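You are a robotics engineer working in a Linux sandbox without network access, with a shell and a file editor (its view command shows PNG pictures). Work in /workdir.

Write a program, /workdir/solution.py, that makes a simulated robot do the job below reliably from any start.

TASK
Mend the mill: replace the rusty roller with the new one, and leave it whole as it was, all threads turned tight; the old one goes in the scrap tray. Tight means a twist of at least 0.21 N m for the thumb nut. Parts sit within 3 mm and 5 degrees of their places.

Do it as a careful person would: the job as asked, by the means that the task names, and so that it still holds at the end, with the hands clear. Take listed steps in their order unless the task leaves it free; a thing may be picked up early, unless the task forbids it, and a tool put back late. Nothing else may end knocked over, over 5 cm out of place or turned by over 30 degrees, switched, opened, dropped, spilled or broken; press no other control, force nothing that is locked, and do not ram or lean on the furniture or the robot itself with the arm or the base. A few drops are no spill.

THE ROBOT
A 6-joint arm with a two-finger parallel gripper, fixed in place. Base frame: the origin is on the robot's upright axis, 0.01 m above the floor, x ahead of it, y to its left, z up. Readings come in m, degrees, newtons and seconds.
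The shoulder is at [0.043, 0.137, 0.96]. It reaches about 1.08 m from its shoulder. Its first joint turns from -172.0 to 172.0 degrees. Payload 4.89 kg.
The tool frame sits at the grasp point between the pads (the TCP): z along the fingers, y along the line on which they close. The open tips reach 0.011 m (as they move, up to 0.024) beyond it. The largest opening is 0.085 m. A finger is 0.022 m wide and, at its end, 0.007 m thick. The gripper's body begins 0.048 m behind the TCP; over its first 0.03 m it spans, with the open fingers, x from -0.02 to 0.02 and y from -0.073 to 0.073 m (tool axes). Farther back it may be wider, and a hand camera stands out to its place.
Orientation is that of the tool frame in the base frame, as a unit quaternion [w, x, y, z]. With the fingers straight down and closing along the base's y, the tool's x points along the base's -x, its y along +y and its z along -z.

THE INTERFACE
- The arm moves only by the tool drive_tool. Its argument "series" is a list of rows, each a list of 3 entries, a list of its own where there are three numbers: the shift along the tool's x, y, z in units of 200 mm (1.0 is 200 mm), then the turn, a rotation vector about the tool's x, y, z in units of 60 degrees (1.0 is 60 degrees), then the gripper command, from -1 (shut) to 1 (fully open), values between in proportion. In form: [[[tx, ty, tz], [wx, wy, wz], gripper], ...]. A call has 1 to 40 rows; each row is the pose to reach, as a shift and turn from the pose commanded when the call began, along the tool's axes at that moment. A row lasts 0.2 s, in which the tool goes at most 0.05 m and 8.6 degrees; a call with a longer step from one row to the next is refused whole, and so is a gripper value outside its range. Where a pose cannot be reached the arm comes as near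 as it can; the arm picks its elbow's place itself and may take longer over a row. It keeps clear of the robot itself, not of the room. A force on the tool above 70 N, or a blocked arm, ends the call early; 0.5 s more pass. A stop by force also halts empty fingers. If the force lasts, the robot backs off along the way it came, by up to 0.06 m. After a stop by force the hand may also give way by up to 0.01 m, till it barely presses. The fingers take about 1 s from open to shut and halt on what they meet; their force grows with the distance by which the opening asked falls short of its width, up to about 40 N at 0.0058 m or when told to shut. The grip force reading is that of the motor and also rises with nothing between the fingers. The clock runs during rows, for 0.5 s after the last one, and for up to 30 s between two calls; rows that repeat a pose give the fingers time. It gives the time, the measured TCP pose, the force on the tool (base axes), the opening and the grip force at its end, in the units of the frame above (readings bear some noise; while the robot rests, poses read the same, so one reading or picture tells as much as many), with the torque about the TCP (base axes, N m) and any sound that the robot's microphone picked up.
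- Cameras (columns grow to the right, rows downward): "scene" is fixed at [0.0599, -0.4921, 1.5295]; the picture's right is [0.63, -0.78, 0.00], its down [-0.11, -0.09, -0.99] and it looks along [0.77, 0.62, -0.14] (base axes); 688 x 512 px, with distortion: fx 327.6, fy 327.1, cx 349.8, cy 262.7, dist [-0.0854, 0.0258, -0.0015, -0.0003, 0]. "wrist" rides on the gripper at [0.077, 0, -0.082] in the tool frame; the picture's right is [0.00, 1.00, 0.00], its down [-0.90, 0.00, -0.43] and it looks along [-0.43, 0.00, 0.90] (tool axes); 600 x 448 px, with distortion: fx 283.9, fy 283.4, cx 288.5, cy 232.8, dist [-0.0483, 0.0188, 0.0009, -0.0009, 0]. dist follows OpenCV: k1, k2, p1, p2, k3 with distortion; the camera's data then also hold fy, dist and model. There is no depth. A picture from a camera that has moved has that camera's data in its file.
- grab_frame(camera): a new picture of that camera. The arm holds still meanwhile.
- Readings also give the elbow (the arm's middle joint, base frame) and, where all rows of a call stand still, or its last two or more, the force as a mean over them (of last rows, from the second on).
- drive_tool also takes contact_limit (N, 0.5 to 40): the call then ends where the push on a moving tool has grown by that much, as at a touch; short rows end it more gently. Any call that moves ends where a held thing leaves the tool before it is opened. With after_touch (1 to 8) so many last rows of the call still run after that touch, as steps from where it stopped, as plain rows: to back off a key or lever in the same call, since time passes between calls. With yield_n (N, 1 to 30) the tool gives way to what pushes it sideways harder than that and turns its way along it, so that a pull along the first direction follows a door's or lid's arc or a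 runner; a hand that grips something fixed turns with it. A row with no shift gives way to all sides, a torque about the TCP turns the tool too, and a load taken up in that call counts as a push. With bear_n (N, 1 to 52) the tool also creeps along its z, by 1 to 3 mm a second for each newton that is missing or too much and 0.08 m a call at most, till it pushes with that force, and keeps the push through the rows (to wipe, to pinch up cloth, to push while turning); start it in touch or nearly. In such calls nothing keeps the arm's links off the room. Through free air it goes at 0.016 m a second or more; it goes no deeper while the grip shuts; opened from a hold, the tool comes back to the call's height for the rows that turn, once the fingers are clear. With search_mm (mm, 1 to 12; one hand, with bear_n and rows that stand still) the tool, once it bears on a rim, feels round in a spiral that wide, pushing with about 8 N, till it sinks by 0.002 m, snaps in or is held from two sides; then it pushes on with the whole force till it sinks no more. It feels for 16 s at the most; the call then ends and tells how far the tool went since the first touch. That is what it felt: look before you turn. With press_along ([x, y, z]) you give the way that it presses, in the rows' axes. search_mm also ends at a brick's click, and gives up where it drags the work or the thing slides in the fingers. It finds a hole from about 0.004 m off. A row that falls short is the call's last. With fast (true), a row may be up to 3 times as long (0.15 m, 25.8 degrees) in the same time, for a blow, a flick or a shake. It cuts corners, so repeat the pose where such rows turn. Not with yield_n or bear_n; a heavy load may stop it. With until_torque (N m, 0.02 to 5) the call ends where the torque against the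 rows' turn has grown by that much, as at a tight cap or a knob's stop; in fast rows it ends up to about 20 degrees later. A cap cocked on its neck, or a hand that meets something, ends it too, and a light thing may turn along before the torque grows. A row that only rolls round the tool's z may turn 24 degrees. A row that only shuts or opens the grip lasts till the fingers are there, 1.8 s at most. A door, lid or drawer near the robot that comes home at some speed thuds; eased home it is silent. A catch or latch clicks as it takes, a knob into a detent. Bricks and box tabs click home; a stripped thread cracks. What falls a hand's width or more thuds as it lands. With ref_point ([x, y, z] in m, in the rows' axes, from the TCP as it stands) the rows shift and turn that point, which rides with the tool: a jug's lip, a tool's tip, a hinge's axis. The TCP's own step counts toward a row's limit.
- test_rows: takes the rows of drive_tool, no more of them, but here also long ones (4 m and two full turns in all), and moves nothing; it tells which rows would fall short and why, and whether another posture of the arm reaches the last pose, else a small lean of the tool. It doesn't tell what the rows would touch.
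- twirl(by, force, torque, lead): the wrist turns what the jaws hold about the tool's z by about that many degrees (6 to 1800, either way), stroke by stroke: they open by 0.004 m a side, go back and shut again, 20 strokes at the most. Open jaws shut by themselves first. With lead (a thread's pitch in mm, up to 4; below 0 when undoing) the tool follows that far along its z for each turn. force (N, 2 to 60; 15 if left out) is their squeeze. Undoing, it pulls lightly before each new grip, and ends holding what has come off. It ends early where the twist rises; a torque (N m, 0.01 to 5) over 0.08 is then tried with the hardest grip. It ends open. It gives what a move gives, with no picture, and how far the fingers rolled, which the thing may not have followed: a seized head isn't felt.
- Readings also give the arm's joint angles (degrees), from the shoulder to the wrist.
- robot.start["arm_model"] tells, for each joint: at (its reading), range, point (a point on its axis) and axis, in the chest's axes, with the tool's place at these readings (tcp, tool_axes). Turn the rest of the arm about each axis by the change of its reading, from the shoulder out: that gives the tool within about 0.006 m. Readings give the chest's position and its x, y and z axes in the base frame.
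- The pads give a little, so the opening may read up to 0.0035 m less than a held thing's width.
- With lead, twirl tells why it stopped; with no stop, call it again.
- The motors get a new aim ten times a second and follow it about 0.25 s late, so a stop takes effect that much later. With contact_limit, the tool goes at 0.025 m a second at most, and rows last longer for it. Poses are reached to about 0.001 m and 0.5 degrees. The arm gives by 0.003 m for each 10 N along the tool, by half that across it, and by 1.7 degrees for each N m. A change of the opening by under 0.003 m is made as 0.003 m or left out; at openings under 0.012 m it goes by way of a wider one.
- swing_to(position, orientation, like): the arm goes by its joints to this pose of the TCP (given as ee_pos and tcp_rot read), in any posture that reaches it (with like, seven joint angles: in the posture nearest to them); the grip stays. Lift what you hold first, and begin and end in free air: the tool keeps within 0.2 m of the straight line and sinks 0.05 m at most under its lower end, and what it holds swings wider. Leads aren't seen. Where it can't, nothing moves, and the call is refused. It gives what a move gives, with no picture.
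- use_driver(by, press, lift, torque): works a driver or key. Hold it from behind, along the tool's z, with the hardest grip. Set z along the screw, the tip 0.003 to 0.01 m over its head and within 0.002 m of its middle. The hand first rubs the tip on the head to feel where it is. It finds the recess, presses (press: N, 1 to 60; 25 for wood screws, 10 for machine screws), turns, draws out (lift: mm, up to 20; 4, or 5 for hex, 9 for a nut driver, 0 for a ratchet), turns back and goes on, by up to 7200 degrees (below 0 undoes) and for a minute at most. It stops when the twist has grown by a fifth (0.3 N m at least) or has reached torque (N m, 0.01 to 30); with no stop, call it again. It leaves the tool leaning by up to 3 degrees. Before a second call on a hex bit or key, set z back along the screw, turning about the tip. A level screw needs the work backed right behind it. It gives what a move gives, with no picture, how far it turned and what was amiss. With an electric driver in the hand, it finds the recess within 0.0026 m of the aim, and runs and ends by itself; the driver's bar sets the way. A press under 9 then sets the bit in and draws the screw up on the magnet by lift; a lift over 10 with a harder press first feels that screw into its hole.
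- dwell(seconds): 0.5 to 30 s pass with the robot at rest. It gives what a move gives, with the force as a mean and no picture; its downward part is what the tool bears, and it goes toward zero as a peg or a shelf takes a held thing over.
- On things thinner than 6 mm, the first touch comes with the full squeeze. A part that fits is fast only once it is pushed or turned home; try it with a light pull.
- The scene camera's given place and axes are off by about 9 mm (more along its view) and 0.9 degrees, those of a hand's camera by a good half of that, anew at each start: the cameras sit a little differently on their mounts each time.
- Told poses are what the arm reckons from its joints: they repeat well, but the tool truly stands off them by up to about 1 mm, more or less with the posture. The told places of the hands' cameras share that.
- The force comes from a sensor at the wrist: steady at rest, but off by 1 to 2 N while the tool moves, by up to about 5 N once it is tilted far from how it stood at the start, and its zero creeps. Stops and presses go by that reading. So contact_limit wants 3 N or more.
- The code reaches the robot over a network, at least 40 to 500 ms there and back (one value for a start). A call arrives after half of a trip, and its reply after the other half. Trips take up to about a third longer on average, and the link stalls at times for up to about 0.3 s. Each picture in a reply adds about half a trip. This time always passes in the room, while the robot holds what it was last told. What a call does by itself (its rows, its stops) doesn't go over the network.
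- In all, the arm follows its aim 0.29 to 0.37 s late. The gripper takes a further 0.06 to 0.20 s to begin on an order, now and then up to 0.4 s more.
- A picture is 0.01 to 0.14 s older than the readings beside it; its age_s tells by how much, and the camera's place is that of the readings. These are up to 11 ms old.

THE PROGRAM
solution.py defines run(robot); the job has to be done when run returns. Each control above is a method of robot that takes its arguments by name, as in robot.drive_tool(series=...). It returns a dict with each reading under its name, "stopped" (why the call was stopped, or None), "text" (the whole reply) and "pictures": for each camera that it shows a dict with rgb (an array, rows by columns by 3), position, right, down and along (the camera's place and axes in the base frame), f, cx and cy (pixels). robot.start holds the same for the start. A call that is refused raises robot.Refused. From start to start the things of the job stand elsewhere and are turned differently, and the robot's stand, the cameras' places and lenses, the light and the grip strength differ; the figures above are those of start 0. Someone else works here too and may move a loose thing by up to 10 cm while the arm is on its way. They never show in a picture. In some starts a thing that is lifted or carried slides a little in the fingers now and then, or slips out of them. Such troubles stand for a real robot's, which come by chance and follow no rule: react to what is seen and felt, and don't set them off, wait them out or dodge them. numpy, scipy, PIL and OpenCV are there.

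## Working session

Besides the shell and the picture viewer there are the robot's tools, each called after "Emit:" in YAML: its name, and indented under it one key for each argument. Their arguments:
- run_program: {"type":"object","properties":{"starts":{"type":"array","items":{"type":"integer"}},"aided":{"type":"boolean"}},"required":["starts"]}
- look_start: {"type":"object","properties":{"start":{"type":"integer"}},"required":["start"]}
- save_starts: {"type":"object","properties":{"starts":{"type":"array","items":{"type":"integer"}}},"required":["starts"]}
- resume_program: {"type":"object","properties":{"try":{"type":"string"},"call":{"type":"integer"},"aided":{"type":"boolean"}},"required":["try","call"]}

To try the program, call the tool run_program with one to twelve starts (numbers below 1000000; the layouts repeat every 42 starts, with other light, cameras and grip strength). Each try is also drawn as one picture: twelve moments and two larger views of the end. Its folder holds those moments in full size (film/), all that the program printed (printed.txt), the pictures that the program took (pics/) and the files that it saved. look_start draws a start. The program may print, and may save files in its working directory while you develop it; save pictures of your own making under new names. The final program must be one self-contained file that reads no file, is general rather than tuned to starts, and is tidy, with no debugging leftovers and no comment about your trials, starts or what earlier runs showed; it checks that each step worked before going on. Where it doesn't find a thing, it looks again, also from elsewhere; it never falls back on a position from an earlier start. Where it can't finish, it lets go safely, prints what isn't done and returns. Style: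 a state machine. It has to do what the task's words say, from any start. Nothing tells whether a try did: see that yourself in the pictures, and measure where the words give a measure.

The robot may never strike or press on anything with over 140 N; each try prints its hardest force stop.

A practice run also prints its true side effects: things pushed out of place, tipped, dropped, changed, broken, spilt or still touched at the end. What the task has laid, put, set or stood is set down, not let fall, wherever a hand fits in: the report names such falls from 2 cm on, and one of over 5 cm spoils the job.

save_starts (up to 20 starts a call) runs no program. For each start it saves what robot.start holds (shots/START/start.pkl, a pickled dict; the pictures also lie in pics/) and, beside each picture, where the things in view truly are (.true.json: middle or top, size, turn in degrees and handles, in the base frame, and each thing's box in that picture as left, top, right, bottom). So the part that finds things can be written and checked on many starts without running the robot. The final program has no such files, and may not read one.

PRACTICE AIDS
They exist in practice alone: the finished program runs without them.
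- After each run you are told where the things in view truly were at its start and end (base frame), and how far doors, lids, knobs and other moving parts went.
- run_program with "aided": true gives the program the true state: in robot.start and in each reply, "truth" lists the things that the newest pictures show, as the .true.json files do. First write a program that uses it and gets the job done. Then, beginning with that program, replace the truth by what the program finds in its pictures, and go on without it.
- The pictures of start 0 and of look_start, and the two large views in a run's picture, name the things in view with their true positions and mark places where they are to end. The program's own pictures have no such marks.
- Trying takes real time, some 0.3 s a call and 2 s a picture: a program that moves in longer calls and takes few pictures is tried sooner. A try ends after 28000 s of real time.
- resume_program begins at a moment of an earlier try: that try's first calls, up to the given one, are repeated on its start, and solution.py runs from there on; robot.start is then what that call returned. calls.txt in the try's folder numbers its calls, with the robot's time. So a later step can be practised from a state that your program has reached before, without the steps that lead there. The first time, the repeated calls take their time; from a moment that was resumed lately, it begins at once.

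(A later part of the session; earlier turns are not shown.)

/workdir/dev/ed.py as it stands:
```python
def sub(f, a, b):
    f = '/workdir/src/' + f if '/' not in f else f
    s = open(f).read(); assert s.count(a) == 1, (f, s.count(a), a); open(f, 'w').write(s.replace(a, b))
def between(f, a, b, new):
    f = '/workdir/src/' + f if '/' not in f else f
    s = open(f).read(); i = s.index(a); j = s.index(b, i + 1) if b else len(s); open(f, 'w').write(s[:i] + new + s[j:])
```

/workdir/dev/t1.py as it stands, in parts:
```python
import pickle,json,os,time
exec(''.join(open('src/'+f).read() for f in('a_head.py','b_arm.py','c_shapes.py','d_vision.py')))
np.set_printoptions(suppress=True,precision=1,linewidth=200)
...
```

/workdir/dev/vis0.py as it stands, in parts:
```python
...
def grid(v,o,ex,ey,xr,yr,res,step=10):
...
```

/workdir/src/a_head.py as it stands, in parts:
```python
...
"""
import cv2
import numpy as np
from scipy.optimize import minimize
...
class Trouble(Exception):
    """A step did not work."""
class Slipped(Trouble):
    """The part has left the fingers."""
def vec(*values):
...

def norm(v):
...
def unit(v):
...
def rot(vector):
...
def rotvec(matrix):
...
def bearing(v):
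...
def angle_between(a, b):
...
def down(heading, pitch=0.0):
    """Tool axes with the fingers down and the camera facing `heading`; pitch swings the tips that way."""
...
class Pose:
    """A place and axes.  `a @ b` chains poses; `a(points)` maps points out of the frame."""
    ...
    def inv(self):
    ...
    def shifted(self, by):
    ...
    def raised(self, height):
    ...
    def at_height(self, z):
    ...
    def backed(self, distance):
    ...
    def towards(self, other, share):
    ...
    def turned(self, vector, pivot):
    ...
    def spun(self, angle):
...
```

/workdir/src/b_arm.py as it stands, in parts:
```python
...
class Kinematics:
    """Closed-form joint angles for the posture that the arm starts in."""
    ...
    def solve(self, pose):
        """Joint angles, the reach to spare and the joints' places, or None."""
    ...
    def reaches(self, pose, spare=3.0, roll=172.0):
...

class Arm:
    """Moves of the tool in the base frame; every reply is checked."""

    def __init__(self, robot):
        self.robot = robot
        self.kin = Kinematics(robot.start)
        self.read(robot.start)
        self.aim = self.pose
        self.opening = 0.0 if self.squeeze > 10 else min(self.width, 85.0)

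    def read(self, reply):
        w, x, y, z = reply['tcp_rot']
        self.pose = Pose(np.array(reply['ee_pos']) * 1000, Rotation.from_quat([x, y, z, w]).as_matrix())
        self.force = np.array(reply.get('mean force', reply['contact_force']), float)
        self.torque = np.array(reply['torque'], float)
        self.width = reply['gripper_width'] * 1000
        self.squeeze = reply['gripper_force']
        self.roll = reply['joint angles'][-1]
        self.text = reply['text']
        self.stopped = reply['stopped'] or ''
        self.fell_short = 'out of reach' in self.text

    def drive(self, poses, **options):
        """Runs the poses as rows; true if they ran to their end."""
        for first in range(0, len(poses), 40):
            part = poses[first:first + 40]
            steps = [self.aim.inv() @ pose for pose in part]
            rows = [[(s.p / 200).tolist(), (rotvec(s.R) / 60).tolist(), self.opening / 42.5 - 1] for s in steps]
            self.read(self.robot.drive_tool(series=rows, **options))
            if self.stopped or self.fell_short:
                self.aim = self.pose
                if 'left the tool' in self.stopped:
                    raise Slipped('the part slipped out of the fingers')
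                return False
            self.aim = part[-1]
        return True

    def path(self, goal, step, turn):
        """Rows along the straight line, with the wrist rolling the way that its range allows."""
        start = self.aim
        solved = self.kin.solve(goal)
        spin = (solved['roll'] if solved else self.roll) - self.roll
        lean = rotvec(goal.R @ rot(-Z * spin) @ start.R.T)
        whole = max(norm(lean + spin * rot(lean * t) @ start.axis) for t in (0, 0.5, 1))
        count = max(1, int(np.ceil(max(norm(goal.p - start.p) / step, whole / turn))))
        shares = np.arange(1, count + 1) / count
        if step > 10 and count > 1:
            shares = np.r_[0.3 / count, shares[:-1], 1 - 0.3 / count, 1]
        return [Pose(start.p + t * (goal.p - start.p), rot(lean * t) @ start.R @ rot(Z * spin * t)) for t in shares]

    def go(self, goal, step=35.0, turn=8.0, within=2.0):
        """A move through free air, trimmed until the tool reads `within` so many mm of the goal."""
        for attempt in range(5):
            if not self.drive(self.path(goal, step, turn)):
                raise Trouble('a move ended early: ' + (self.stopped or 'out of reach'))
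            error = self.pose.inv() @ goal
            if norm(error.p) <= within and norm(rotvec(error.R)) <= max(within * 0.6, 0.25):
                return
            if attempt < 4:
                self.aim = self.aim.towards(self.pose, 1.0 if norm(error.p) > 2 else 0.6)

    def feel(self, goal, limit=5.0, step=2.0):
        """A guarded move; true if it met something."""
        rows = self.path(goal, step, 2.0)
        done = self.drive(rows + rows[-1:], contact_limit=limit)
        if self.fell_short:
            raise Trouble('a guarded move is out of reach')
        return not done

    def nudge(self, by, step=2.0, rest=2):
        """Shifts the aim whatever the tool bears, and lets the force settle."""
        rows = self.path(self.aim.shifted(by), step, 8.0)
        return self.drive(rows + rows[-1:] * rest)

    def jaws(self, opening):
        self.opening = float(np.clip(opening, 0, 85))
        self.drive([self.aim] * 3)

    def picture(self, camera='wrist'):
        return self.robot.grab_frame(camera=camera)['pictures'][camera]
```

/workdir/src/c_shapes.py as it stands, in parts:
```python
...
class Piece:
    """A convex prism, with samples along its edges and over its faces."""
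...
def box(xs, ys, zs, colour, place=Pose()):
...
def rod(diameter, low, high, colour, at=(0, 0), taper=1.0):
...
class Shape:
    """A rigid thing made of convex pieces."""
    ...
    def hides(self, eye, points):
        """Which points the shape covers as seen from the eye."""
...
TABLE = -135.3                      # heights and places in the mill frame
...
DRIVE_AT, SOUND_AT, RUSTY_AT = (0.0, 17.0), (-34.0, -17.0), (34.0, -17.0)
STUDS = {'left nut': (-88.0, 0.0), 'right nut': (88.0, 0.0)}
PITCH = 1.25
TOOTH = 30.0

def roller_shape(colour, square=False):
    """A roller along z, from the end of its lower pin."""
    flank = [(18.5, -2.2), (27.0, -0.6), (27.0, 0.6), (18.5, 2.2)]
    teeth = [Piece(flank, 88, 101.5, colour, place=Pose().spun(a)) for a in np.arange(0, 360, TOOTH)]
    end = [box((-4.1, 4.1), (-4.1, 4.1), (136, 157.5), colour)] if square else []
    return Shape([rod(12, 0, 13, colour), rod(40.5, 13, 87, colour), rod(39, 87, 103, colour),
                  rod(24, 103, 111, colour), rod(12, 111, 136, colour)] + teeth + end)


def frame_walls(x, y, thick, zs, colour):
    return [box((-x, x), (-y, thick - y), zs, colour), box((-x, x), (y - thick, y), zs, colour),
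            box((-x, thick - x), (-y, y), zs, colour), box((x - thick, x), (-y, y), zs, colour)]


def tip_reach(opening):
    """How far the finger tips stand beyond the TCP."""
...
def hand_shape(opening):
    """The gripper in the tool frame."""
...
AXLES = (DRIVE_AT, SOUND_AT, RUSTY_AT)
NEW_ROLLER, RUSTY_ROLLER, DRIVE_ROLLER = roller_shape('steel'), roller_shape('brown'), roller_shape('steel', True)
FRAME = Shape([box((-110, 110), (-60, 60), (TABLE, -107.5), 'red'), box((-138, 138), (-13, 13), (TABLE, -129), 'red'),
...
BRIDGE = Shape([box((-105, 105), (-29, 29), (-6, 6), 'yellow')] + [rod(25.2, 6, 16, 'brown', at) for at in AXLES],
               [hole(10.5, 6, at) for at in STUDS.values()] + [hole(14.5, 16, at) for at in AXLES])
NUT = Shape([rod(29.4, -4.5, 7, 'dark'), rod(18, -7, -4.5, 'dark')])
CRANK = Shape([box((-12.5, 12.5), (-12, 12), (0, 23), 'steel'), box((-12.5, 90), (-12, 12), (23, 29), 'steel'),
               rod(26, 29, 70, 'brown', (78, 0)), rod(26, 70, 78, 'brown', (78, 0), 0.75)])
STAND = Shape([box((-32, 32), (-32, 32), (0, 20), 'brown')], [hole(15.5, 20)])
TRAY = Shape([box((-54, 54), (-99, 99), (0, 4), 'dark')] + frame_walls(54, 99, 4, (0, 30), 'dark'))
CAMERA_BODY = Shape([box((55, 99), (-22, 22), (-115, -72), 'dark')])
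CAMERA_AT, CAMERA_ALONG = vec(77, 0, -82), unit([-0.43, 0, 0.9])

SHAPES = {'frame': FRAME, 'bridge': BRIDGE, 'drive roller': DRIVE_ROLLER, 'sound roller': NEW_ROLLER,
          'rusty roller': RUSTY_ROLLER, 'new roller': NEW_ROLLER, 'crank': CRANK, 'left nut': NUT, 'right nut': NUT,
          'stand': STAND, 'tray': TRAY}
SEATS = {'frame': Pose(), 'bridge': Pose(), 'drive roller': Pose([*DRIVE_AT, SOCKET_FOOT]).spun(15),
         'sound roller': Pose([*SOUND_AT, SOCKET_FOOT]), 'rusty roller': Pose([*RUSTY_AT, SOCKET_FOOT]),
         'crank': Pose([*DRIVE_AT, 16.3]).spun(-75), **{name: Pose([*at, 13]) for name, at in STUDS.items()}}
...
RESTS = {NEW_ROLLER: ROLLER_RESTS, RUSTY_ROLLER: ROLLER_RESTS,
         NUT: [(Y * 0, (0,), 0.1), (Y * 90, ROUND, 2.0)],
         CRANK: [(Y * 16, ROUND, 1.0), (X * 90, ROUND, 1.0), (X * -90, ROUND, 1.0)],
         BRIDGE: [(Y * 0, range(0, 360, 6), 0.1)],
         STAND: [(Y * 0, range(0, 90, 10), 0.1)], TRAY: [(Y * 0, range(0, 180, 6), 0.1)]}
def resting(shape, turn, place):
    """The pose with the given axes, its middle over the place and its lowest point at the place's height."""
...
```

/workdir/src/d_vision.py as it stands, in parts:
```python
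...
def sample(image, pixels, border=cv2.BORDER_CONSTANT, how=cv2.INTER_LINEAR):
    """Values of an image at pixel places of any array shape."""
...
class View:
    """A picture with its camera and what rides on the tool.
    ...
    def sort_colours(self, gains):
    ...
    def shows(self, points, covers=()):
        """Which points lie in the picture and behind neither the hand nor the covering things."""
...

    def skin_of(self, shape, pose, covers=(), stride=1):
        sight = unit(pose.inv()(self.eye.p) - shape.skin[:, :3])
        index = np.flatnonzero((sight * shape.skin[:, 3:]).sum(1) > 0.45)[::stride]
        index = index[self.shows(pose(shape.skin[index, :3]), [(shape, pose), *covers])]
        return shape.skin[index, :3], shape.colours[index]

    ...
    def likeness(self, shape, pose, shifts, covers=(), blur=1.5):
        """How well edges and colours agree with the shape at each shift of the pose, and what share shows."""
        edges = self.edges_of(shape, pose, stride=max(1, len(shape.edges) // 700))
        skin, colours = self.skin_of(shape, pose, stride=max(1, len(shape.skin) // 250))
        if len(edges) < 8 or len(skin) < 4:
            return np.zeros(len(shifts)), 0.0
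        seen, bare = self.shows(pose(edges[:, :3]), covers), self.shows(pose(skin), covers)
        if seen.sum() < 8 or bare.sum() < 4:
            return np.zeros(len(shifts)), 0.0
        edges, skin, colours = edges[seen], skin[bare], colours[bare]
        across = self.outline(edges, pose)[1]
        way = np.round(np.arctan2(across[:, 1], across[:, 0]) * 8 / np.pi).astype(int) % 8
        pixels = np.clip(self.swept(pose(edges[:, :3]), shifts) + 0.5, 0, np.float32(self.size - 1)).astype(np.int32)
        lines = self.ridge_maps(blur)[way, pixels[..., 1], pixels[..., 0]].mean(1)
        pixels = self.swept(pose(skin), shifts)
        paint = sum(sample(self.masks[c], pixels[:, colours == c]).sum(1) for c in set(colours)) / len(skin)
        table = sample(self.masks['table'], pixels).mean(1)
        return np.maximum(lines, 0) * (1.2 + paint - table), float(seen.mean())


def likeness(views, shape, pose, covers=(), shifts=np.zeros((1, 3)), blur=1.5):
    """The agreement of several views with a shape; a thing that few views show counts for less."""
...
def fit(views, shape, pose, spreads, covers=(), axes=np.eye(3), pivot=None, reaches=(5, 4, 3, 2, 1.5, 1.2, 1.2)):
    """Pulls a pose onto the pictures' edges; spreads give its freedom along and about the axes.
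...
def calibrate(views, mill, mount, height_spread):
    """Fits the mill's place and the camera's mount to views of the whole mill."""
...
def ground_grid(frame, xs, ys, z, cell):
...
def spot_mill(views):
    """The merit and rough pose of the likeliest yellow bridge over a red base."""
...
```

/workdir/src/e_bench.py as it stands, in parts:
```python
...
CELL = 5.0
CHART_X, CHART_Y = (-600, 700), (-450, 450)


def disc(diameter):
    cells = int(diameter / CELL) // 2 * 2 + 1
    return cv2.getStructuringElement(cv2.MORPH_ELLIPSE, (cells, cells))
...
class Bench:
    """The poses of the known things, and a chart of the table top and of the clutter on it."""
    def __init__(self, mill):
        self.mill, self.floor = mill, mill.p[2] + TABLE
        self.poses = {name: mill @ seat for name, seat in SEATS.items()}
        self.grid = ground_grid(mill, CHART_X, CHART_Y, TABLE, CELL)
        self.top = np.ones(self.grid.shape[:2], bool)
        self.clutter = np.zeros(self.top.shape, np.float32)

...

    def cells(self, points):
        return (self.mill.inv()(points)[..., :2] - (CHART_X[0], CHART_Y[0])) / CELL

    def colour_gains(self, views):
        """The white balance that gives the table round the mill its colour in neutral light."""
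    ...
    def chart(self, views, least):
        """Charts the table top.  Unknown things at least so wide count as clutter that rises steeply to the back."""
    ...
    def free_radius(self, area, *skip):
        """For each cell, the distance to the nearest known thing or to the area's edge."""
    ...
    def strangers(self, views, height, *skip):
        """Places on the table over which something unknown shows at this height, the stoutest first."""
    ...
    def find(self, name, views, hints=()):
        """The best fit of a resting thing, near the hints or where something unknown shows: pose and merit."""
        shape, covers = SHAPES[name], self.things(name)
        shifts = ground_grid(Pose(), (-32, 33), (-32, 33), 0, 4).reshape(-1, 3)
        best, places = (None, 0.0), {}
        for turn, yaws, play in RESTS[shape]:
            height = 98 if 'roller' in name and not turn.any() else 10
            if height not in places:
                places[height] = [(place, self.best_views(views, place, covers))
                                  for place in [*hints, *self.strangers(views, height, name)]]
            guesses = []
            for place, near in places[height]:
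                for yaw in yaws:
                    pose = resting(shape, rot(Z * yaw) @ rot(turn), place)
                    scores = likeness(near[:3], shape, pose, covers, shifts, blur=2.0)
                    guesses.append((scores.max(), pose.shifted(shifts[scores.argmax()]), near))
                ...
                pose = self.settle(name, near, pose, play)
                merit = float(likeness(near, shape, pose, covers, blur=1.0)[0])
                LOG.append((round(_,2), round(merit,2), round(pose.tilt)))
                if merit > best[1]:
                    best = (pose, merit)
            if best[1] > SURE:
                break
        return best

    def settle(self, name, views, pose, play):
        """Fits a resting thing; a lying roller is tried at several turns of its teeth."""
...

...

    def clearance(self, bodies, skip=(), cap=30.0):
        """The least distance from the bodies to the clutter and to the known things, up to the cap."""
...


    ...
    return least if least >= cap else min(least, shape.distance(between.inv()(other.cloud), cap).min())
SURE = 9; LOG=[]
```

```bash
cd /workdir && python - <<'EOF'
exec(open('dev/ed.py').read())
sub('a_head.py', "import cv2\n", "from collections import namedtuple\n\nimport cv2\n")
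between('b_arm.py', "class Arm:", None, '''class Arm:
    """Moves of the tool in the base frame; every reply is checked."""

    def __init__(self, robot):
        self.robot = robot
        self.kin = Kinematics(robot.start)
        self.read(robot.start)
        self.aim = self.pose
        self.opening = min(self.width, 85.0)
        self.held_width = 0.0

    def read(self, reply):
        w, x, y, z = reply['tcp_rot']
        self.pose = Pose(np.array(reply['ee_pos']) * 1000, Rotation.from_quat([x, y, z, w]).as_matrix())
        self.force = np.array(reply.get('mean force', reply['contact_force']), float)
        self.width = reply['gripper_width'] * 1000
        self.text = reply['text']
        self.stopped = reply['stopped'] or ''
        self.fell_short = 'out of reach' in self.text

    def drive(self, poses, **options):
        """Runs the poses as rows; true if they ran to their end."""
        for first in range(0, len(poses), 40):
            part = poses[first:first + 40]
            steps = [self.aim.inv() @ pose for pose in part]
            rows = [[(s.p / 200).tolist(), (rotvec(s.R) / 60).tolist(), self.opening / 42.5 - 1] for s in steps]
            self.read(self.robot.drive_tool(series=rows, **options))
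            ended = bool(self.stopped or self.fell_short)
            self.aim = self.pose if ended else part[-1]
            if self.held_width and ('left the tool' in self.stopped or self.width < 0.6 * self.held_width):
                raise Slipped('it slipped out of the fingers')
            if ended:
                return False
        return True

    def path(self, start, goal, step, turn):
        """Poses along the straight line, with the wrist rolling the way that its range allows."""
        ends = [self.kin.solve(pose) for pose in (start, goal)]
        spin = ends[1]['roll'] - ends[0]['roll'] if all(ends) else 0.0
        lean = rotvec(goal.R @ rot(-Z * spin) @ start.R.T)
        whole = max(norm(lean + spin * rot(lean * t) @ start.axis) for t in (0, 0.5, 1))
        count = max(1, int(np.ceil(max(norm(goal.p - start.p) / step, whole / turn))))
        shares = np.arange(1, count + 1) / count
        if step > 10 and count > 1:
            shares = np.r_[0.3 / count, shares[:-1], 1 - 0.3 / count, 1]
        return [Pose(start.p + t * (goal.p - start.p), rot(lean * t) @ start.R @ rot(Z * spin * t)) for t in shares]

    def go(self, goal, step=30.0, within=2.0):
        """A move through free air, trimmed until the tool reads `within` so many mm of the goal."""
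        for attempt in range(5):
            if not self.drive(self.path(self.aim, goal, step, 8.0)):
                raise Trouble('a move ended early: ' + (self.stopped or 'out of reach'))
            error = self.pose.inv() @ goal
            if norm(error.p) <= within and norm(rotvec(error.R)) <= max(within * 0.6, 0.25):
                return
            if attempt < 4:
                self.aim = self.aim.towards(self.pose, 1.0 if norm(error.p) > 2 else 0.6)

    def feel(self, goal, limit=5.0, step=2.0):
        """A guarded move; true if it met something."""
        rows = self.path(self.aim, goal, step, 2.0)
        done = self.drive(rows + rows[-1:], contact_limit=limit)
        if self.fell_short:
            raise Trouble('a guarded move is out of reach')
        return not done

    def weigh(self):
        """The upward force on the resting tool."""
        self.drive([self.aim] * 2)
        return self.force[2]

    def ease(self, force):
        """Rises till no more than this upward force is left."""
        for _ in range(4):
            excess = self.weigh() - force
            if excess < 1.0:
                break
            self.drive([self.aim.raised(min(0.3 * excess, 8.0))])
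        self.aim = self.pose

    def jaws(self, opening):
        self.opening, self.held_width = float(np.clip(opening, 0, 85)), 0.0
        self.drive([self.aim] * 3)

    def twirl(self, by, **options):
        """Turns a thumb nut along its thread; gives how far the fingers rolled."""
        self.held_width = 0.0
        reply = self.robot.twirl(by=by, force=25, lead=float(np.copysign(PITCH, by)), **options)
        self.read(reply)
        self.aim, self.opening = self.pose, 0.0 if 'still held' in self.text else self.width
        return abs(reply.get('fingers rolled', 0.0))

    def picture(self):
        return self.robot.grab_frame(camera='wrist')['pictures']['wrist']
''')
between('c_shapes.py', "def roller_shape", "def frame_walls", '''def roller_shape(colour, flanks, square=False):
    """A roller along z, from the end of its lower pin."""
    tooth = [(18.5, -2.2), (27.0, -0.6), (27.0, 0.6), (18.5, 2.2)]
    teeth = [Piece(tooth, 88, 101.5, flanks, place=Pose().spun(a)) for a in np.arange(0, 360, TOOTH)]
    end = [box((-4.1, 4.1), (-4.1, 4.1), (136, 157.5), colour)] if square else []
    return Shape([rod(12, 0, 13, colour), rod(40.5, 13, 87, flanks), rod(39, 87, 103, colour),
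                  rod(24, 103, 111, colour), rod(12, 111, 136, colour)] + teeth + end)


''')
sub('c_shapes.py', "NEW_ROLLER, RUSTY_ROLLER, DRIVE_ROLLER = roller_shape('steel'), roller_shape('brown'), roller_shape('steel', True)", "NEW_ROLLER, DRIVE_ROLLER = roller_shape('steel', 'mirror'), roller_shape('steel', 'mirror', square=True)\nRUSTY_ROLLER = roller_shape('brown', 'brown')")
sub('d_vision.py', "index = np.flatnonzero((sight * shape.skin[:, 3:]).sum(1) > 0.45)[::stride]", "index = np.flatnonzero(((sight * shape.skin[:, 3:]).sum(1) > 0.45) & (shape.colours != 'mirror'))\n        index = index[::max(1, len(index) // 60)]")
sub('d_vision.py', "def skin_of(self, shape, pose, covers=(), stride=1):", "def skin_of(self, shape, pose):")
sub('d_vision.py', "self.shows(pose(shape.skin[index, :3]), [(shape, pose), *covers])", "self.shows(pose(shape.skin[index, :3]), [(shape, pose)])")
sub('d_vision.py', "self.skin_of(shape, pose, stride=max(1, len(shape.skin) // 250))", "self.skin_of(shape, pose)")
sub('e_bench.py', "SURE = 9; LOG=[]\n", "")
sub('e_bench.py', "                LOG.append((round(_,2), round(merit,2), round(pose.tilt)))\n", "")
sub('e_bench.py', "                merit = float(likeness(near, shape, pose, covers, blur=1.0)[0])\n", "                merit = self.merit(name, near, pose)\n")
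sub('e_bench.py', "CHART_X, CHART_Y = (-600, 700), (-450, 450)\n", """CHART_X, CHART_Y = (-600, 700), (-450, 450)
CLEAR_LIKENESS = {NEW_ROLLER: 0.45, DRIVE_ROLLER: 0.45, RUSTY_ROLLER: 0.35, TRAY: 0.8, STAND: 1.0,
                  BRIDGE: 1.0, CRANK: 0.8, NUT: 0.8}
FOUND, SURE = 0.6, 0.9              # merits: shares of the likeness of a clear sight
""")
sub('e_bench.py', "    def settle(self", '''    def merit(self, name, views, pose):
        return float(likeness(views, SHAPES[name], pose, self.things(name), blur=1.0)[0]) / CLEAR_LIKENESS[SHAPES[name]]

    def settle(self''')
sub('e_bench.py', "        self.grid = ground_grid(mill, CHART_X", "        self.seated = set(SEATS)\n        self.grid = ground_grid(mill, CHART_X")
sub('e_bench.py', "    def cells(self", '''    def seat(self, name):
        return self.mill @ SEATS['rusty roller' if name == 'new roller' else name]

    def loose(self):
        return [name for name in self.poses if name not in self.seated]

    def place_of(self, name):
        """The spot on the table under a thing's middle."""
        return vec(*self.poses[name](SHAPES[name].middle)[:2], self.floor)

    def skyline(self):
        """The height that clears every loose thing, wherever someone may have put it."""
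        return max([self.poses[name](SHAPES[name].corners)[:, 2].max() for name in self.loose()],
                   default=self.floor + 140) + 12

    def cells(self''')
sub('e_bench.py', "    def clearance(self", '''    def parking(self, name, turns, shoulder):
        """Poses for putting a part aside, the best first: on free table top, near its seat, well within reach."""
        shape, free = SHAPES[name], self.free_radius(self.top, name)
        spots, options = self.grid[::4, ::4].reshape(-1, 3), []
        for turn in turns:
            pose = resting(shape, turn, np.zeros(3))
            margin = sample(free, self.cells(spots[:, None] + pose(np.vstack([shape.cloud[::9], shape.corners[::3]]))))
            stretch = np.maximum(np.linalg.norm((spots - shoulder)[:, :2], axis=1) - 780, 0)
            merit = (np.minimum(margin.min(1), 65) - 0.4 * stretch
                     - 0.1 * np.linalg.norm(spots - self.seat(name).p, axis=1))
            options += [(merit[k], pose.shifted(spots[k])) for k in np.flatnonzero(margin.min(1) > 20)]
        return [pose for _, pose in sorted(options, key=lambda option: -option[0])]

    def distance(self, points, skip, cap):
        """The least distance from the points to the table, the clutter and the known things."""
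        least = (points[:, 2] - self.floor - sample(self.clutter, self.cells(points))).min()
        return min([least] + [shape.distance(pose.inv()(points), cap).min() for shape, pose in self.things(*skip)])

    def clearance(self''')
EOF
cat > src/f_worker.py <<'EOF'


# ---------------------------------------------------------------- handling

Grip = namedtuple('Grip', 'pose width opening cost')        # pose: the tool in the part's frame
WEIGHTS = {NUT: 0.1, CRANK: 1.3, BRIDGE: 5.3, NEW_ROLLER: 7.0, RUSTY_ROLLER: 7.0}
JOINT_RADIUS = 60.0
PROBES = [(0, 0), (1, 0), (-1, 0), (0, 1), (0, -1), (2, 0), (-2, 0), (1, 1), (-1, -1), (1, -1), (-1, 1)]


def journal_grips(leans):
    grips = []
    for lean in leans:
        depth = (11.5 - 11 * np.sin(np.radians(abs(lean)))) / np.cos(np.radians(lean))
        grips += [Grip(Pose(Z * 125, down(heading, lean)).backed(tip_reach(12) - depth), 12, 30, abs(lean) / 8)
                  for heading in range(0, 360, 15)]
    return grips


def body_grips(pose):
    """Grips across a roller's body, from above where it lies."""
    over = bearing(pose.R[2])
    return [Grip(Pose(Z * 55, down(over + side + 180 * (lean > 0), lean)).backed(10), 40.5, opening,
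                 abs(lean) / 20 + abs(side) / 10 + (60 - opening) / 4)
            for lean in (45, -45, 55, -55, 65, -65) for opening in (60, 52)
            for side in ((0, 15, -15) if pose.tilt > 20 else range(-180, 180, 30))]


def plain_grips(name, pose):
    """Grips from above on a nut, the crank or the bridge."""
    if name == 'crank':
        return [Grip(Pose(Z * 27.7, down(heading)), 24, 45, cost) for heading, cost in ((180, 0), (0, 8))]
    if name == 'bridge':
        return [Grip(Pose([x, 0, 16], down(heading)), 58, 75, cost)
                for x, heading, cost in ((-17, 0, 0), (17, 180, 2), (17, 0, 6), (-17, 180, 6))]
    outward = bearing(pose.p) - pose.yaw
    return [Grip(Pose(Z * 18, down(outward + side)), 29.2, 45, abs(side) / 60) for side in range(-90, 91, 30)]


class Worker:
    """The arm at the bench: it looks, travels, picks up and puts down."""

    def __init__(self, robot):
        self.arm = Arm(robot)
        self.mount, self.gains, self.bench = np.zeros(7), None, None
        self.held = self.grip = self.hold = self.seen_hold = None       # hold: the part in the tool frame

    # -- moving about

    def load(self, tool):
        return [(SHAPES[self.held], tool @ self.hold)] if self.held else []

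    def lowest(self, tool):
        bodies = [(hand_shape(self.arm.width), tool), (CAMERA_BODY, tool)] + self.load(tool)
        return min(pose(shape.corners)[:, 2].min() for shape, pose in bodies)

    def room(self, tool, opening, load=(), skip=()):
        """The clearance round the arm with the tool at this pose; far below zero if it is out of reach."""
        if not self.arm.kin.reaches(tool):
            return -99.0
        hand, floor = hand_shape(opening), self.bench.floor
        if min(pose(shape.corners)[:, 2].min() for shape, pose in [(hand, tool), *load]) < floor - 0.5:
            return -50.0
        joints = self.bench.distance(self.arm.kin.solve(tool)['chain'][1:], skip, JOINT_RADIUS + 30) - JOINT_RADIUS
        return min(joints, tool(CAMERA_BODY.corners)[:, 2].min() - floor - 10,
                   self.bench.clearance([(CAMERA_BODY, tool)], skip, 40) - 10,
                   self.bench.clearance([(hand, tool), *load], skip))

    def within_reach(self, pose):
        """The pose, moved in or out till the arm reaches it."""
        inward = unit((self.arm.kin.origin - pose.p) * (1, 1, 0))
        shifts = sorted(range(-150, 400, 10), key=abs)
        return next((pose.shifted(inward * s) for s in shifts if self.arm.kin.reaches(pose.shifted(inward * s))), pose)

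    def travel(self, goal):
        """Goes up, across and down to the goal, at the lowest height that leaves ample room."""
        start, best = self.arm.aim, (1.0, None)
        low = max(start.p[2], goal.p[2])
        for height in np.arange(low, max(low + 1, self.bench.mill.p[2] + 270), 25):
            route = [start, self.within_reach(start.at_height(height)), self.within_reach(goal.at_height(height)), goal]
            merit = self.route_merit(route, best[0])
            if merit > best[0]:
                best = (merit, route)
            if merit >= 22:
                break
        if best[1] is None:
            raise Trouble('there is no free way for the arm')
        for pose, step in zip(best[1][1:], (20, 30, 15)):
            change = self.arm.aim.inv() @ pose
            if norm(change.p) > 0.5 or norm(rotvec(change.R)) > 0.3:
                self.arm.go(pose, step)

    def route_merit(self, route, to_beat):
        """The least room along a route, with an allowance near its ends; crossing low counts against it."""
        legs = [self.arm.path(a, b, 20, 12) for a, b in zip(route, route[1:])]
        merit = 30.0
        if len(legs[1]) > 4:
            merit = min(merit, 22 + (min(self.lowest(pose) for pose in legs[1]) - self.bench.skyline()) / 10)
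        for pose in legs[1] + legs[0] + legs[2]:
            room = self.room(pose, self.arm.width, self.load(pose))
            from_end = min(norm(pose.p - end.p) + norm(rotvec(pose.R @ end.R.T)) for end in (route[0], route[-1]))
            merit = min(merit, room + max(0.0, 25 - 0.2 * from_end) if room > 1 or from_end < 8 else room)
            if merit <= to_beat:
                break
        return merit

    # -- looking

    def see(self):
        tool = self.arm.pose
        return View(self.arm.picture(), [(hand_shape(self.arm.width), tool)] + self.load(tool), self.mount, self.gains)

    def inspect(self, target, earlier=(), nearest=200, skip=()):
        """A new view of the target, from a side that the earlier views don't have."""
        probes = target + vec(*[(x, y, 0) for x in (-25, 0, 25) for y in (-25, 0, 25)])
        things, options = self.bench.things(*skip), []
        for slant in (8, 28, 45):
            for heading in bearing(target) + np.arange(-135, 136, 45):
                axes = down(heading, max(0, slant - (6 if self.held else 16)))
                sight = down(heading, slant)[:, 2]
                tools = [Pose(target - d * sight - axes @ CAMERA_AT, axes) for d in range(nearest, 520, 40)]
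                tool = next((t for t in tools if self.lowest(t) > self.bench.skyline()
                             and self.room(t, self.arm.width, self.load(t)) > 20), None)
                if tool is not None:
                    eye = tool(CAMERA_AT)
                    hidden = np.any([s.hides(p.inv()(eye), p.inv()(probes)) for s, p in things + self.load(tool)], 0)
                    novelty = min([angle_between(sight, target - view.eye.p) for view in earlier] + [32])
                    options.append((2 * novelty - 100 * hidden.mean() - 0.1 * norm(target - eye) - 0.3 * slant
                                    - 0.05 * norm(rotvec(axes @ self.arm.aim.R.T)), tool))
        if not options:
            raise Trouble('there is no place to look from')
        self.travel(max(options, key=lambda option: option[0])[1])
        return self.see()

    def confirm(self, name, views):
        """True if the views show the thing about where it was; its pose is then refined."""
        bench, pose = self.bench, self.bench.poses[name]
        found = bench.settle(name, views, pose, 0.1 if pose.tilt < 3 or len(views) < 2 else 2.0)
        if bench.merit(name, views, found) < FOUND:
            return False
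        bench.poses[name] = found
        return True

    def locate(self, name):
        """Looks at a loose thing from two sides, and searches round about if it isn't where it was."""
        bench, shape, views = self.bench, SHAPES[name], []
        if not self.held and self.arm.opening < 70:
            self.arm.jaws(85)
        for nearest in (200, 200, 340, 200, 400, 200):
            fresh = []
            for _ in range(2):
                fresh.append(self.inspect(bench.poses[name](shape.middle), views + fresh, nearest, (name,)))
            if self.confirm(name, fresh):
                return bench.poses[name]
            views += fresh
            pose, merit = bench.find(name, views, [bench.place_of(name)])
            if merit > 0.7 * FOUND:
                bench.poses[name] = pose
        raise Trouble('the %s is not to be seen' % name)

    def all_as_known(self, view, place):
        """False if something unknown shows near the place; the loose things round it are then looked up anew."""
        bench = self.bench
        odd = [spot for spot in bench.strangers([view], 10) if norm((spot - place)[:2]) < 200]
        moved = [name for name in bench.loose() if any(norm(bench.place_of(name) - spot) < 260 for spot in odd)
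                 and bench.merit(name, [view], bench.poses[name]) < FOUND]
        before = [bench.place_of(name) for name in moved]
        for name in moved:
            self.locate(name)
        return not moved

    # -- picking up

    def best_place(self, name, hold, opening, poses):
        """Of a part's poses, the one that leaves the hand most room, with that room."""
        def merit(pose):
            tool = pose @ hold.inv()
            room = min(self.room(tool, opening, skip=(name,)), 12.0)
            if room > 0:
                room = min(room, self.room(tool.backed(45), opening, skip=(name,)),
                           self.room(tool.raised(35), opening, skip=(name,)))
            return room - (abs(self.arm.kin.solve(tool)['roll']) / 200 if room > 0 else 0)
        return max(((merit(pose), pose) for pose in poses), key=lambda option: option[0])

    def choose(self, name, grips, onward=lambda grip: 12.0):
        """The grip with most room, both where the part is and where it is to go; None if none will do."""
        best = (-np.inf, None)
        for grip in sorted(grips, key=lambda g: g.cost):
            if best[0] >= 11.5 - grip.cost:
                break
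            room = self.best_place(name, grip.pose.inv(), grip.opening, [self.bench.poses[name]])[0]
            if room > 1 and room - grip.cost > best[0]:
                room = min(room, onward(grip))
                if room > 1 and room - grip.cost > best[0]:
                    best = (room - grip.cost, grip)
        return best[1]

    def reach_for(self, name, choose):
        """Brings the open fingers round a part; `choose` gives the grip for where the part then is."""
        arm, bench = self.arm, self.bench
        for attempt in range(5):
            grip = choose()
            if grip is None:
                raise Trouble('the hand has no room at the ' + name)
            self.travel((bench.poses[name] @ grip.pose).backed(45))
            if name not in bench.seated:
                view = self.see()
                if bench.merit(name, [view], bench.settle(name, [view], bench.poses[name], 0.1)) < 0.8 * FOUND:
                    self.locate(name)
                    continue
            arm.jaws(grip.opening)
            tool = bench.poses[name] @ grip.pose
            arm.go(tool.backed(30), 8, within=0.5)
            if not arm.feel(tool, step=4):
                arm.go(tool, within=0.5)
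                self.grip = grip
                return
            arm.go(arm.pose.backed(45), 8)
            if name not in bench.seated:
                self.locate(name)
        raise Trouble('the fingers do not get round the ' + name)

    def take(self, name):
        """Shuts the fingers on the part and notes how it looks in them."""
        arm = self.arm
        arm.jaws(0)
        if abs(arm.width - self.grip.width) > 3.5:
            arm.jaws(self.grip.opening)
            raise Trouble('the fingers did not shut on the ' + name)
        self.bench.seated.discard(name)
        hold = arm.pose.inv() @ self.bench.poses.pop(name)
        self.held, arm.held_width = name, arm.width
        self.hold = hold.shifted(-Y * hold(self.grip.pose(Z * 12))[1])
        self.seen_hold = self.sight_hold(self.hold, 1.0)[0]

    def sight_hold(self, hold, play):
        """How the part seems to sit in the fingers, where it may have slid by about `play`; with its merit."""
        view, tool, shape = self.see(), self.arm.pose, SHAPES[self.held]
        view.riders = view.riders[:1]
        pads, covers = tool(Z * 12), self.bench.things()
        guesses = [tool @ hold]
        if play > 1:
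            shifts = vec(*[(x, 0, z) for x in range(-10, 11) for z in range(-4, 15)]) @ tool.R.T
            tilted = [guesses[0].turned(tool.R[:, 1] * tilt, pads) for tilt in range(-16, 17, 4)]
            scores = np.array([likeness([view], shape, pose, covers, shifts, 2.0) for pose in tilted])
            tilt, shift = np.unravel_index(scores.argmax(), scores.shape)
            guesses.append(tilted[tilt].shifted(shifts[shift]))
        spreads = [play, 0.7, play, 0.3, play, play if 'roller' in self.held else 0.5]
        found = [fit([view], shape, guess, spreads, covers, tool.R, pads)[0] for guess in guesses]
        merits = [self.bench.merit(self.held, [view], pose) for pose in found]
        best = int(np.argmax(np.array(merits) * (1.05, 1.0)[:len(merits)]))
        return tool.inv() @ found[best], merits[best]

    def check_hold(self):
        """Allows for any slide of the part since it was last seen in the fingers."""
        seen, merit = self.sight_hold(self.seen_hold, 3.0)
        corners = SHAPES[self.held].corners
        if merit > 0.5 * FOUND and np.linalg.norm(seen(corners) - self.seen_hold(corners), axis=1).max() > 1.0:
            self.hold, self.seen_hold = seen @ self.seen_hold.inv() @ self.hold, seen
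            return True
        return False

    def lift(self, height, limit=25.0):
        if self.arm.feel(self.arm.aim.raised(height), limit, step=4):
            raise Trouble('the %s does not come away' % self.held)

    # -- putting down

    def tool_for(self, pose):
        return pose @ self.hold.inv()

    def hover(self, pose, height):
        """Brings the held part over the pose."""
        self.travel(self.tool_for(pose.raised(height + 12)))
        self.check_hold()
        self.arm.go(self.tool_for(pose.raised(height)), 6, within=0.4)

    def let_go(self, hanging):
        """Lets the support take the part's weight, opens and backs away."""
        arm = self.arm
        arm.ease(hanging + WEIGHTS[SHAPES[self.held]] + 0.5)
        self.bench.poses[self.held], self.held = arm.pose @ self.hold, None
        arm.jaws(self.grip.opening)
        arm.go(self.within_reach(arm.pose.backed(45)), 8)

    def set_down(self, pose):
        """Lowers the held part till it rests at the pose, and lets go."""
        arm, goal = self.arm, self.tool_for(pose)
        hanging = arm.weigh()
        if not arm.feel(goal.raised(-8), limit=4) or arm.pose.p[2] > goal.p[2] + 6:
            arm.go(arm.pose.raised(20), 8)
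            raise Trouble('the %s did not come to rest where it should' % self.held)
        self.let_go(hanging)

    def park(self, turn=None):
        """Puts the held part aside on the table."""
        name, bench = self.held, self.bench
        turn = rot(RESTS[SHAPES[name]][0][0]) if turn is None else turn
        yaw = (self.arm.pose @ self.hold).yaw
        turns = [rot(Z * (yaw + side)) @ turn for side in (0, 45, -45, 90, -90)]
        for attempt in range(3):
            pose = next((pose for pose in bench.parking(name, turns, self.arm.kin.origin)[:200]
                         if self.best_place(name, self.hold, self.grip.opening, [pose])[0] > 10), None)
            if pose is None:
                raise Trouble('there is no free place for the ' + name)
            above = self.tool_for(pose)
            self.travel(self.within_reach(above.raised(bench.skyline() + 5 - self.lowest(above))))
            if attempt == 2 or self.all_as_known(self.see(), pose.p):
                break
        self.hover(pose, 16)
        self.set_down(pose)

    def insert(self, seat, entry, pace, twist=0.0, slack=2.5):
        """Lowers the held part from `entry` onto the seat, trying round about where it catches.

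        Gives the upward force on the tool while the part hung free.
        """
        arm, height = self.arm, entry + 3
        hanging = arm.weigh()
        for count, probe in enumerate(PROBES):
            if count % 3 == 1:
                self.check_hold()
            side = unit(arm.pose.R[:, 1] * (1, 1, 0))
            trial = seat.spun(twist * (0, 1, -1)[count % 3]).shifted(pace * (probe[0] * np.cross(side, Z) + probe[1] * side))
            goal = self.tool_for(trial)
            arm.go(goal.raised(height), 6, within=0.4)
            touched = arm.feel(goal.raised(-slack - 4), limit=3.5, step=1.2)
            height = arm.pose.p[2] - goal.p[2]
            if touched and abs(height) < slack:
                return hanging
            height = height + 3 if height > 0 else entry + 3
            arm.go(goal.raised(height), 6)
        arm.go(goal.raised(entry + 15), 6)
        raise Trouble('the %s does not go onto its seat' % self.held)
EOF
cat > src/g_job.py <<'EOF'


# ---------------------------------------------------------------- the job

TORQUE = 0.3
SURVEY = [(0, 10, 150, 90, 0), (70, -40, 150, 165, 15), (-200, -30, 160, 90, 0), (-70, -40, 150, 15, 15),
          (150, -30, 160, 90, 0), (330, 20, 160, 125, 0), (60, -120, 150, 80, 25)]      # x, y, z, heading, pitch
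LYING = 85.5


class Job(Worker):
    """The steps of the repair.  Each checks its own result and may be run again after a trouble."""

    def find_mill(self):
        arm = self.arm
        outward = bearing(arm.pose.p)
        home = rot(Z * outward) @ vec(np.clip(norm(arm.pose.p[:2]), 640, 700), 0, np.clip(arm.pose.p[2], 1130, 1180))
        arm.go(arm.aim.at_height(max(home[2], arm.aim.p[2])).shifted((home - arm.aim.p) * (0.3, 0.3, 0)))
        arm.go(Pose(home, arm.aim.R))
        doubtful = []
        for turn in (0, -50, 50, -100, 100):
            arm.go(Pose(home, down(outward + turn, 15)))
            merit, guess = spot_mill([self.see()])
            if merit < 0.85:
                doubtful.append((merit, guess))
            elif self.survey(guess):
                return
        if not any(self.survey(guess) for merit, guess in sorted(doubtful, key=lambda d: -d[0]) if merit > 0.4):
            raise Trouble('the mill is not to be seen')

    def survey(self, guess):
        """Views what may be the mill from all sides; true if it is, and the bench is then laid out."""
        arm, views = self.arm, []
        for side in (-9, 9):
            place = rot(Z * (bearing(guess.p) + side)) @ vec(np.clip(norm(guess.p[:2]) - 130, 500, 720), 0, 1110)
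            arm.go(self.within_reach(Pose(place, down(bearing(guess.p) - 2 * side, 8))))
            views.append(self.see())
        merit, mill = spot_mill(views)
        mill = max((mill, mill.spun(180)), key=lambda pose: pose.R[:, 1] @ pose.p)
        if merit < 0.5 or calibrate(views, mill, self.mount, 30)[2] < 0.5:
            return False
        for x, y, z, heading, pitch in SURVEY:
            arm.go(self.within_reach(mill @ Pose([x, y, z], down(heading, pitch))))
            views.append(self.see())
        mill, mount, agreement = calibrate(views, mill, self.mount, 30)
        if agreement < 0.55:
            arm.go(self.within_reach(arm.aim.at_height(1130)))
            return False
        self.mount, self.bench, self.views = mount, Bench(mill), views
        self.gains = self.bench.colour_gains(views)
        for view in views:
            view.sort_colours(self.gains)
        self.bench.chart(views, 160)
        return True

    def gauge_mill(self):
        """Feels the bridge's height, and fits mill and camera again with close views."""
        arm, mill = self.arm, self.bench.mill
        touch = mill @ Pose([-58, 12, 6 + tip_reach(0)], down(0))
        self.travel(touch.raised(45))
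        views = self.views + [self.see()]
        arm.jaws(0)
        arm.go(touch.raised(20), 8, within=0.5)
        hanging = arm.weigh()
        touched = arm.feel(touch.raised(-8), limit=3.5, step=1.2)
        arm.ease(hanging + 2)
        error = arm.pose.p[2] - touch.p[2]
        arm.go(touch.raised(45), 8)
        arm.jaws(85)
        if not touched or abs(error) > 6:
            raise Trouble('the bridge is not felt where it is seen')
        self.travel(self.within_reach(mill @ Pose([88, 0, 75], down(180))))
        views.append(self.see())
        mill, self.mount, _ = calibrate(views, mill.raised(error), self.mount, 0.01)
        self.bench, self.views = Bench(mill), views
        self.bench.chart(views, 160)

    def find_things(self):
        bench, views = self.bench, self.views
        elsewhere = [bench.mill([x, y, TABLE]) for x, y in ((350, 0), (100, 130), (100, -130), (-200, -80), (-200, 130))]
        for name in ('tray', 'stand', 'new roller'):
            pose, merit = bench.find(name, views)
            for place in elsewhere:
                if merit > FOUND:
                    break
                views = views + [self.inspect(place, views, 320)]
                pose, merit = bench.find(name, views)
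            if merit > 0.7 * FOUND:
                bench.poses[name] = pose
            elif name != 'stand':
                raise Trouble('the %s is not to be seen' % name)
        bench.chart(views, 45)

    def pick(self, name):
        if name not in self.bench.seated:
            self.locate(name)
        self.reach_for(name, lambda: self.choose(name, plain_grips(name, self.bench.poses[name])))
        self.take(name)

    def take_off(self, name, height):
        self.pick(name)
        self.lift(height)
        self.park()

    def undo_nut(self, name):
        arm, bench = self.arm, self.bench
        self.reach_for(name, lambda: self.choose(name, plain_grips(name, bench.poses[name])))
        for _ in range(8):
            arm.twirl(-1800)
            if 'stopped' in arm.text:
                break
        if 'come off' not in arm.text:
            raise Trouble('the %s does not come off' % name)
        bench.poses[name] = arm.pose @ self.grip.pose.inv()
        self.take(name)
        self.lift(15)
        self.park()

    def fit_nut(self, name):
        arm, bench = self.arm, self.bench
        self.pick(name)
        self.lift(20)
        seat = bench.seat(name).raised(7.5)
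        seat = self.best_place(name, self.hold, 45, [seat.spun(a) for a in range(0, 360, 30)])[1]
        self.hover(seat, 12)
        arm.ease(self.insert(seat, 3, 1.2) + 2)
        bench.poses[name], self.held = bench.seat(name), None
        bench.seated.add(name)
        for _ in range(8):
            arm.twirl(1800, torque=TORQUE)
            if 'stopped' in arm.text:
                break
        tight = 'rose to the torque' in arm.text
        arm.jaws(45)
        arm.go(arm.pose.raised(45), 8)
        if not tight:
            raise Trouble('the %s does not go tight' % name)

    def put_on(self, name, entry, pace, twist):
        self.pick(name)
        self.lift(20)
        seat = self.bench.seat(name)
        self.hover(seat, entry + 5)
        self.let_go(self.insert(seat, entry, pace, twist))
        self.bench.poses[name] = seat
        self.bench.seated.add(name)

    # -- the rollers

    def roller_seat(self, hold):
        seat = self.bench.seat('new roller')
        return self.best_place('new roller', hold, 30, [seat.spun(a) for a in np.arange(0, 360, TOOTH)])

    def mill_grip(self):
        """A grip on the new roller's journal that will also do in the mill."""
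        if self.bench.poses['new roller'].tilt > 10:
            return None
        return self.choose('new roller', journal_grips((0, 15, -15, 25, -25, 35, -35, 45)),
                           lambda grip: self.roller_seat(grip.pose.inv())[0])

    def standing_places(self, name):
        """Upright poses for a roller: in the stand, else on free table top."""
        bench = self.bench
        places = [Pose(bench.poses['stand'](Z * 7))] if 'stand' in bench.poses else []
        places = [pose for pose in places if bench.clearance([(SHAPES[name], pose)], (name, 'stand')) > 15]
        return places + bench.parking(name, [np.eye(3)], self.arm.kin.origin)[:1]

    def stand_up(self, name):
        """Takes a roller by its body and stands it where its journal can be gripped."""
        for place in self.standing_places(name):
            def best(hold, opening):
                return self.best_place(name, hold, opening, [place.spun(a) for a in range(0, 360, 30)])

            def choose():
                return self.choose(name, body_grips(self.bench.poses[name]),
                                   lambda grip: best(grip.pose.inv(), grip.opening)[0])

            if choose() is None:
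                continue
            self.reach_for(name, choose)
            self.take(name)
            self.lift(25)
            pose = best(self.hold, self.grip.opening)[1]
            self.hover(pose, 18)
            self.let_go(self.insert(pose, 13, 2.0, slack=4))
            return
        raise Trouble('the hand has no room at the ' + name)

    def ready_new_roller(self):
        if self.locate('new roller').tilt > 10:
            self.stand_up('new roller')

    def tipping(self, hold):
        """Room and tool poses for swinging the rusty roller down flat over the tray's floor."""
        tray, best = self.bench.poses['tray'], (-np.inf, None)
        tool = hold.inv()
        lean, floor = angle_between(tool.axis, -Z), tray.p[2] + 4
        for way in (90, -90, 75, -75, 105, -105):
            for end in (64, 76):
                if best[0] >= 8 - abs(abs(way) - 90) / 5:
                    return best
                spot = tray(rot(Z * way) @ X * (end - 11))
                route = []
                for tilt in np.linspace(lean, LYING, 9):
                    pose = resting(RUSTY_ROLLER, rot(Z * (tray.yaw + way)) @ rot(Y * tilt) @ rot(-Z * bearing(tool.axis)), Z * floor)
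                    route.append(pose.shifted((spot - pose(Z * 125)) * (1, 1, 0)))
                room = 12.0
                for pose in route[::-2]:
                    if room > best[0]:
                        room = min(room, self.room(pose @ tool, 30, [(RUSTY_ROLLER, pose.raised(10))], ('rusty roller',)))
                if room > best[0] and self.arm.kin.reaches((route[0] @ tool).raised(45)):
                    best = (room, route)
        return best

    def scrap_rusty_roller(self):
        arm, bench, name = self.arm, self.bench, 'rusty roller'
        self.locate('tray')
        rooms = {}

        def onward(grip):
            kind = round(grip.pose.R[2, 0], 2)
            if kind not in rooms:
                rooms[kind] = self.tipping(grip.pose.inv())[0] + 3
            return rooms[kind]

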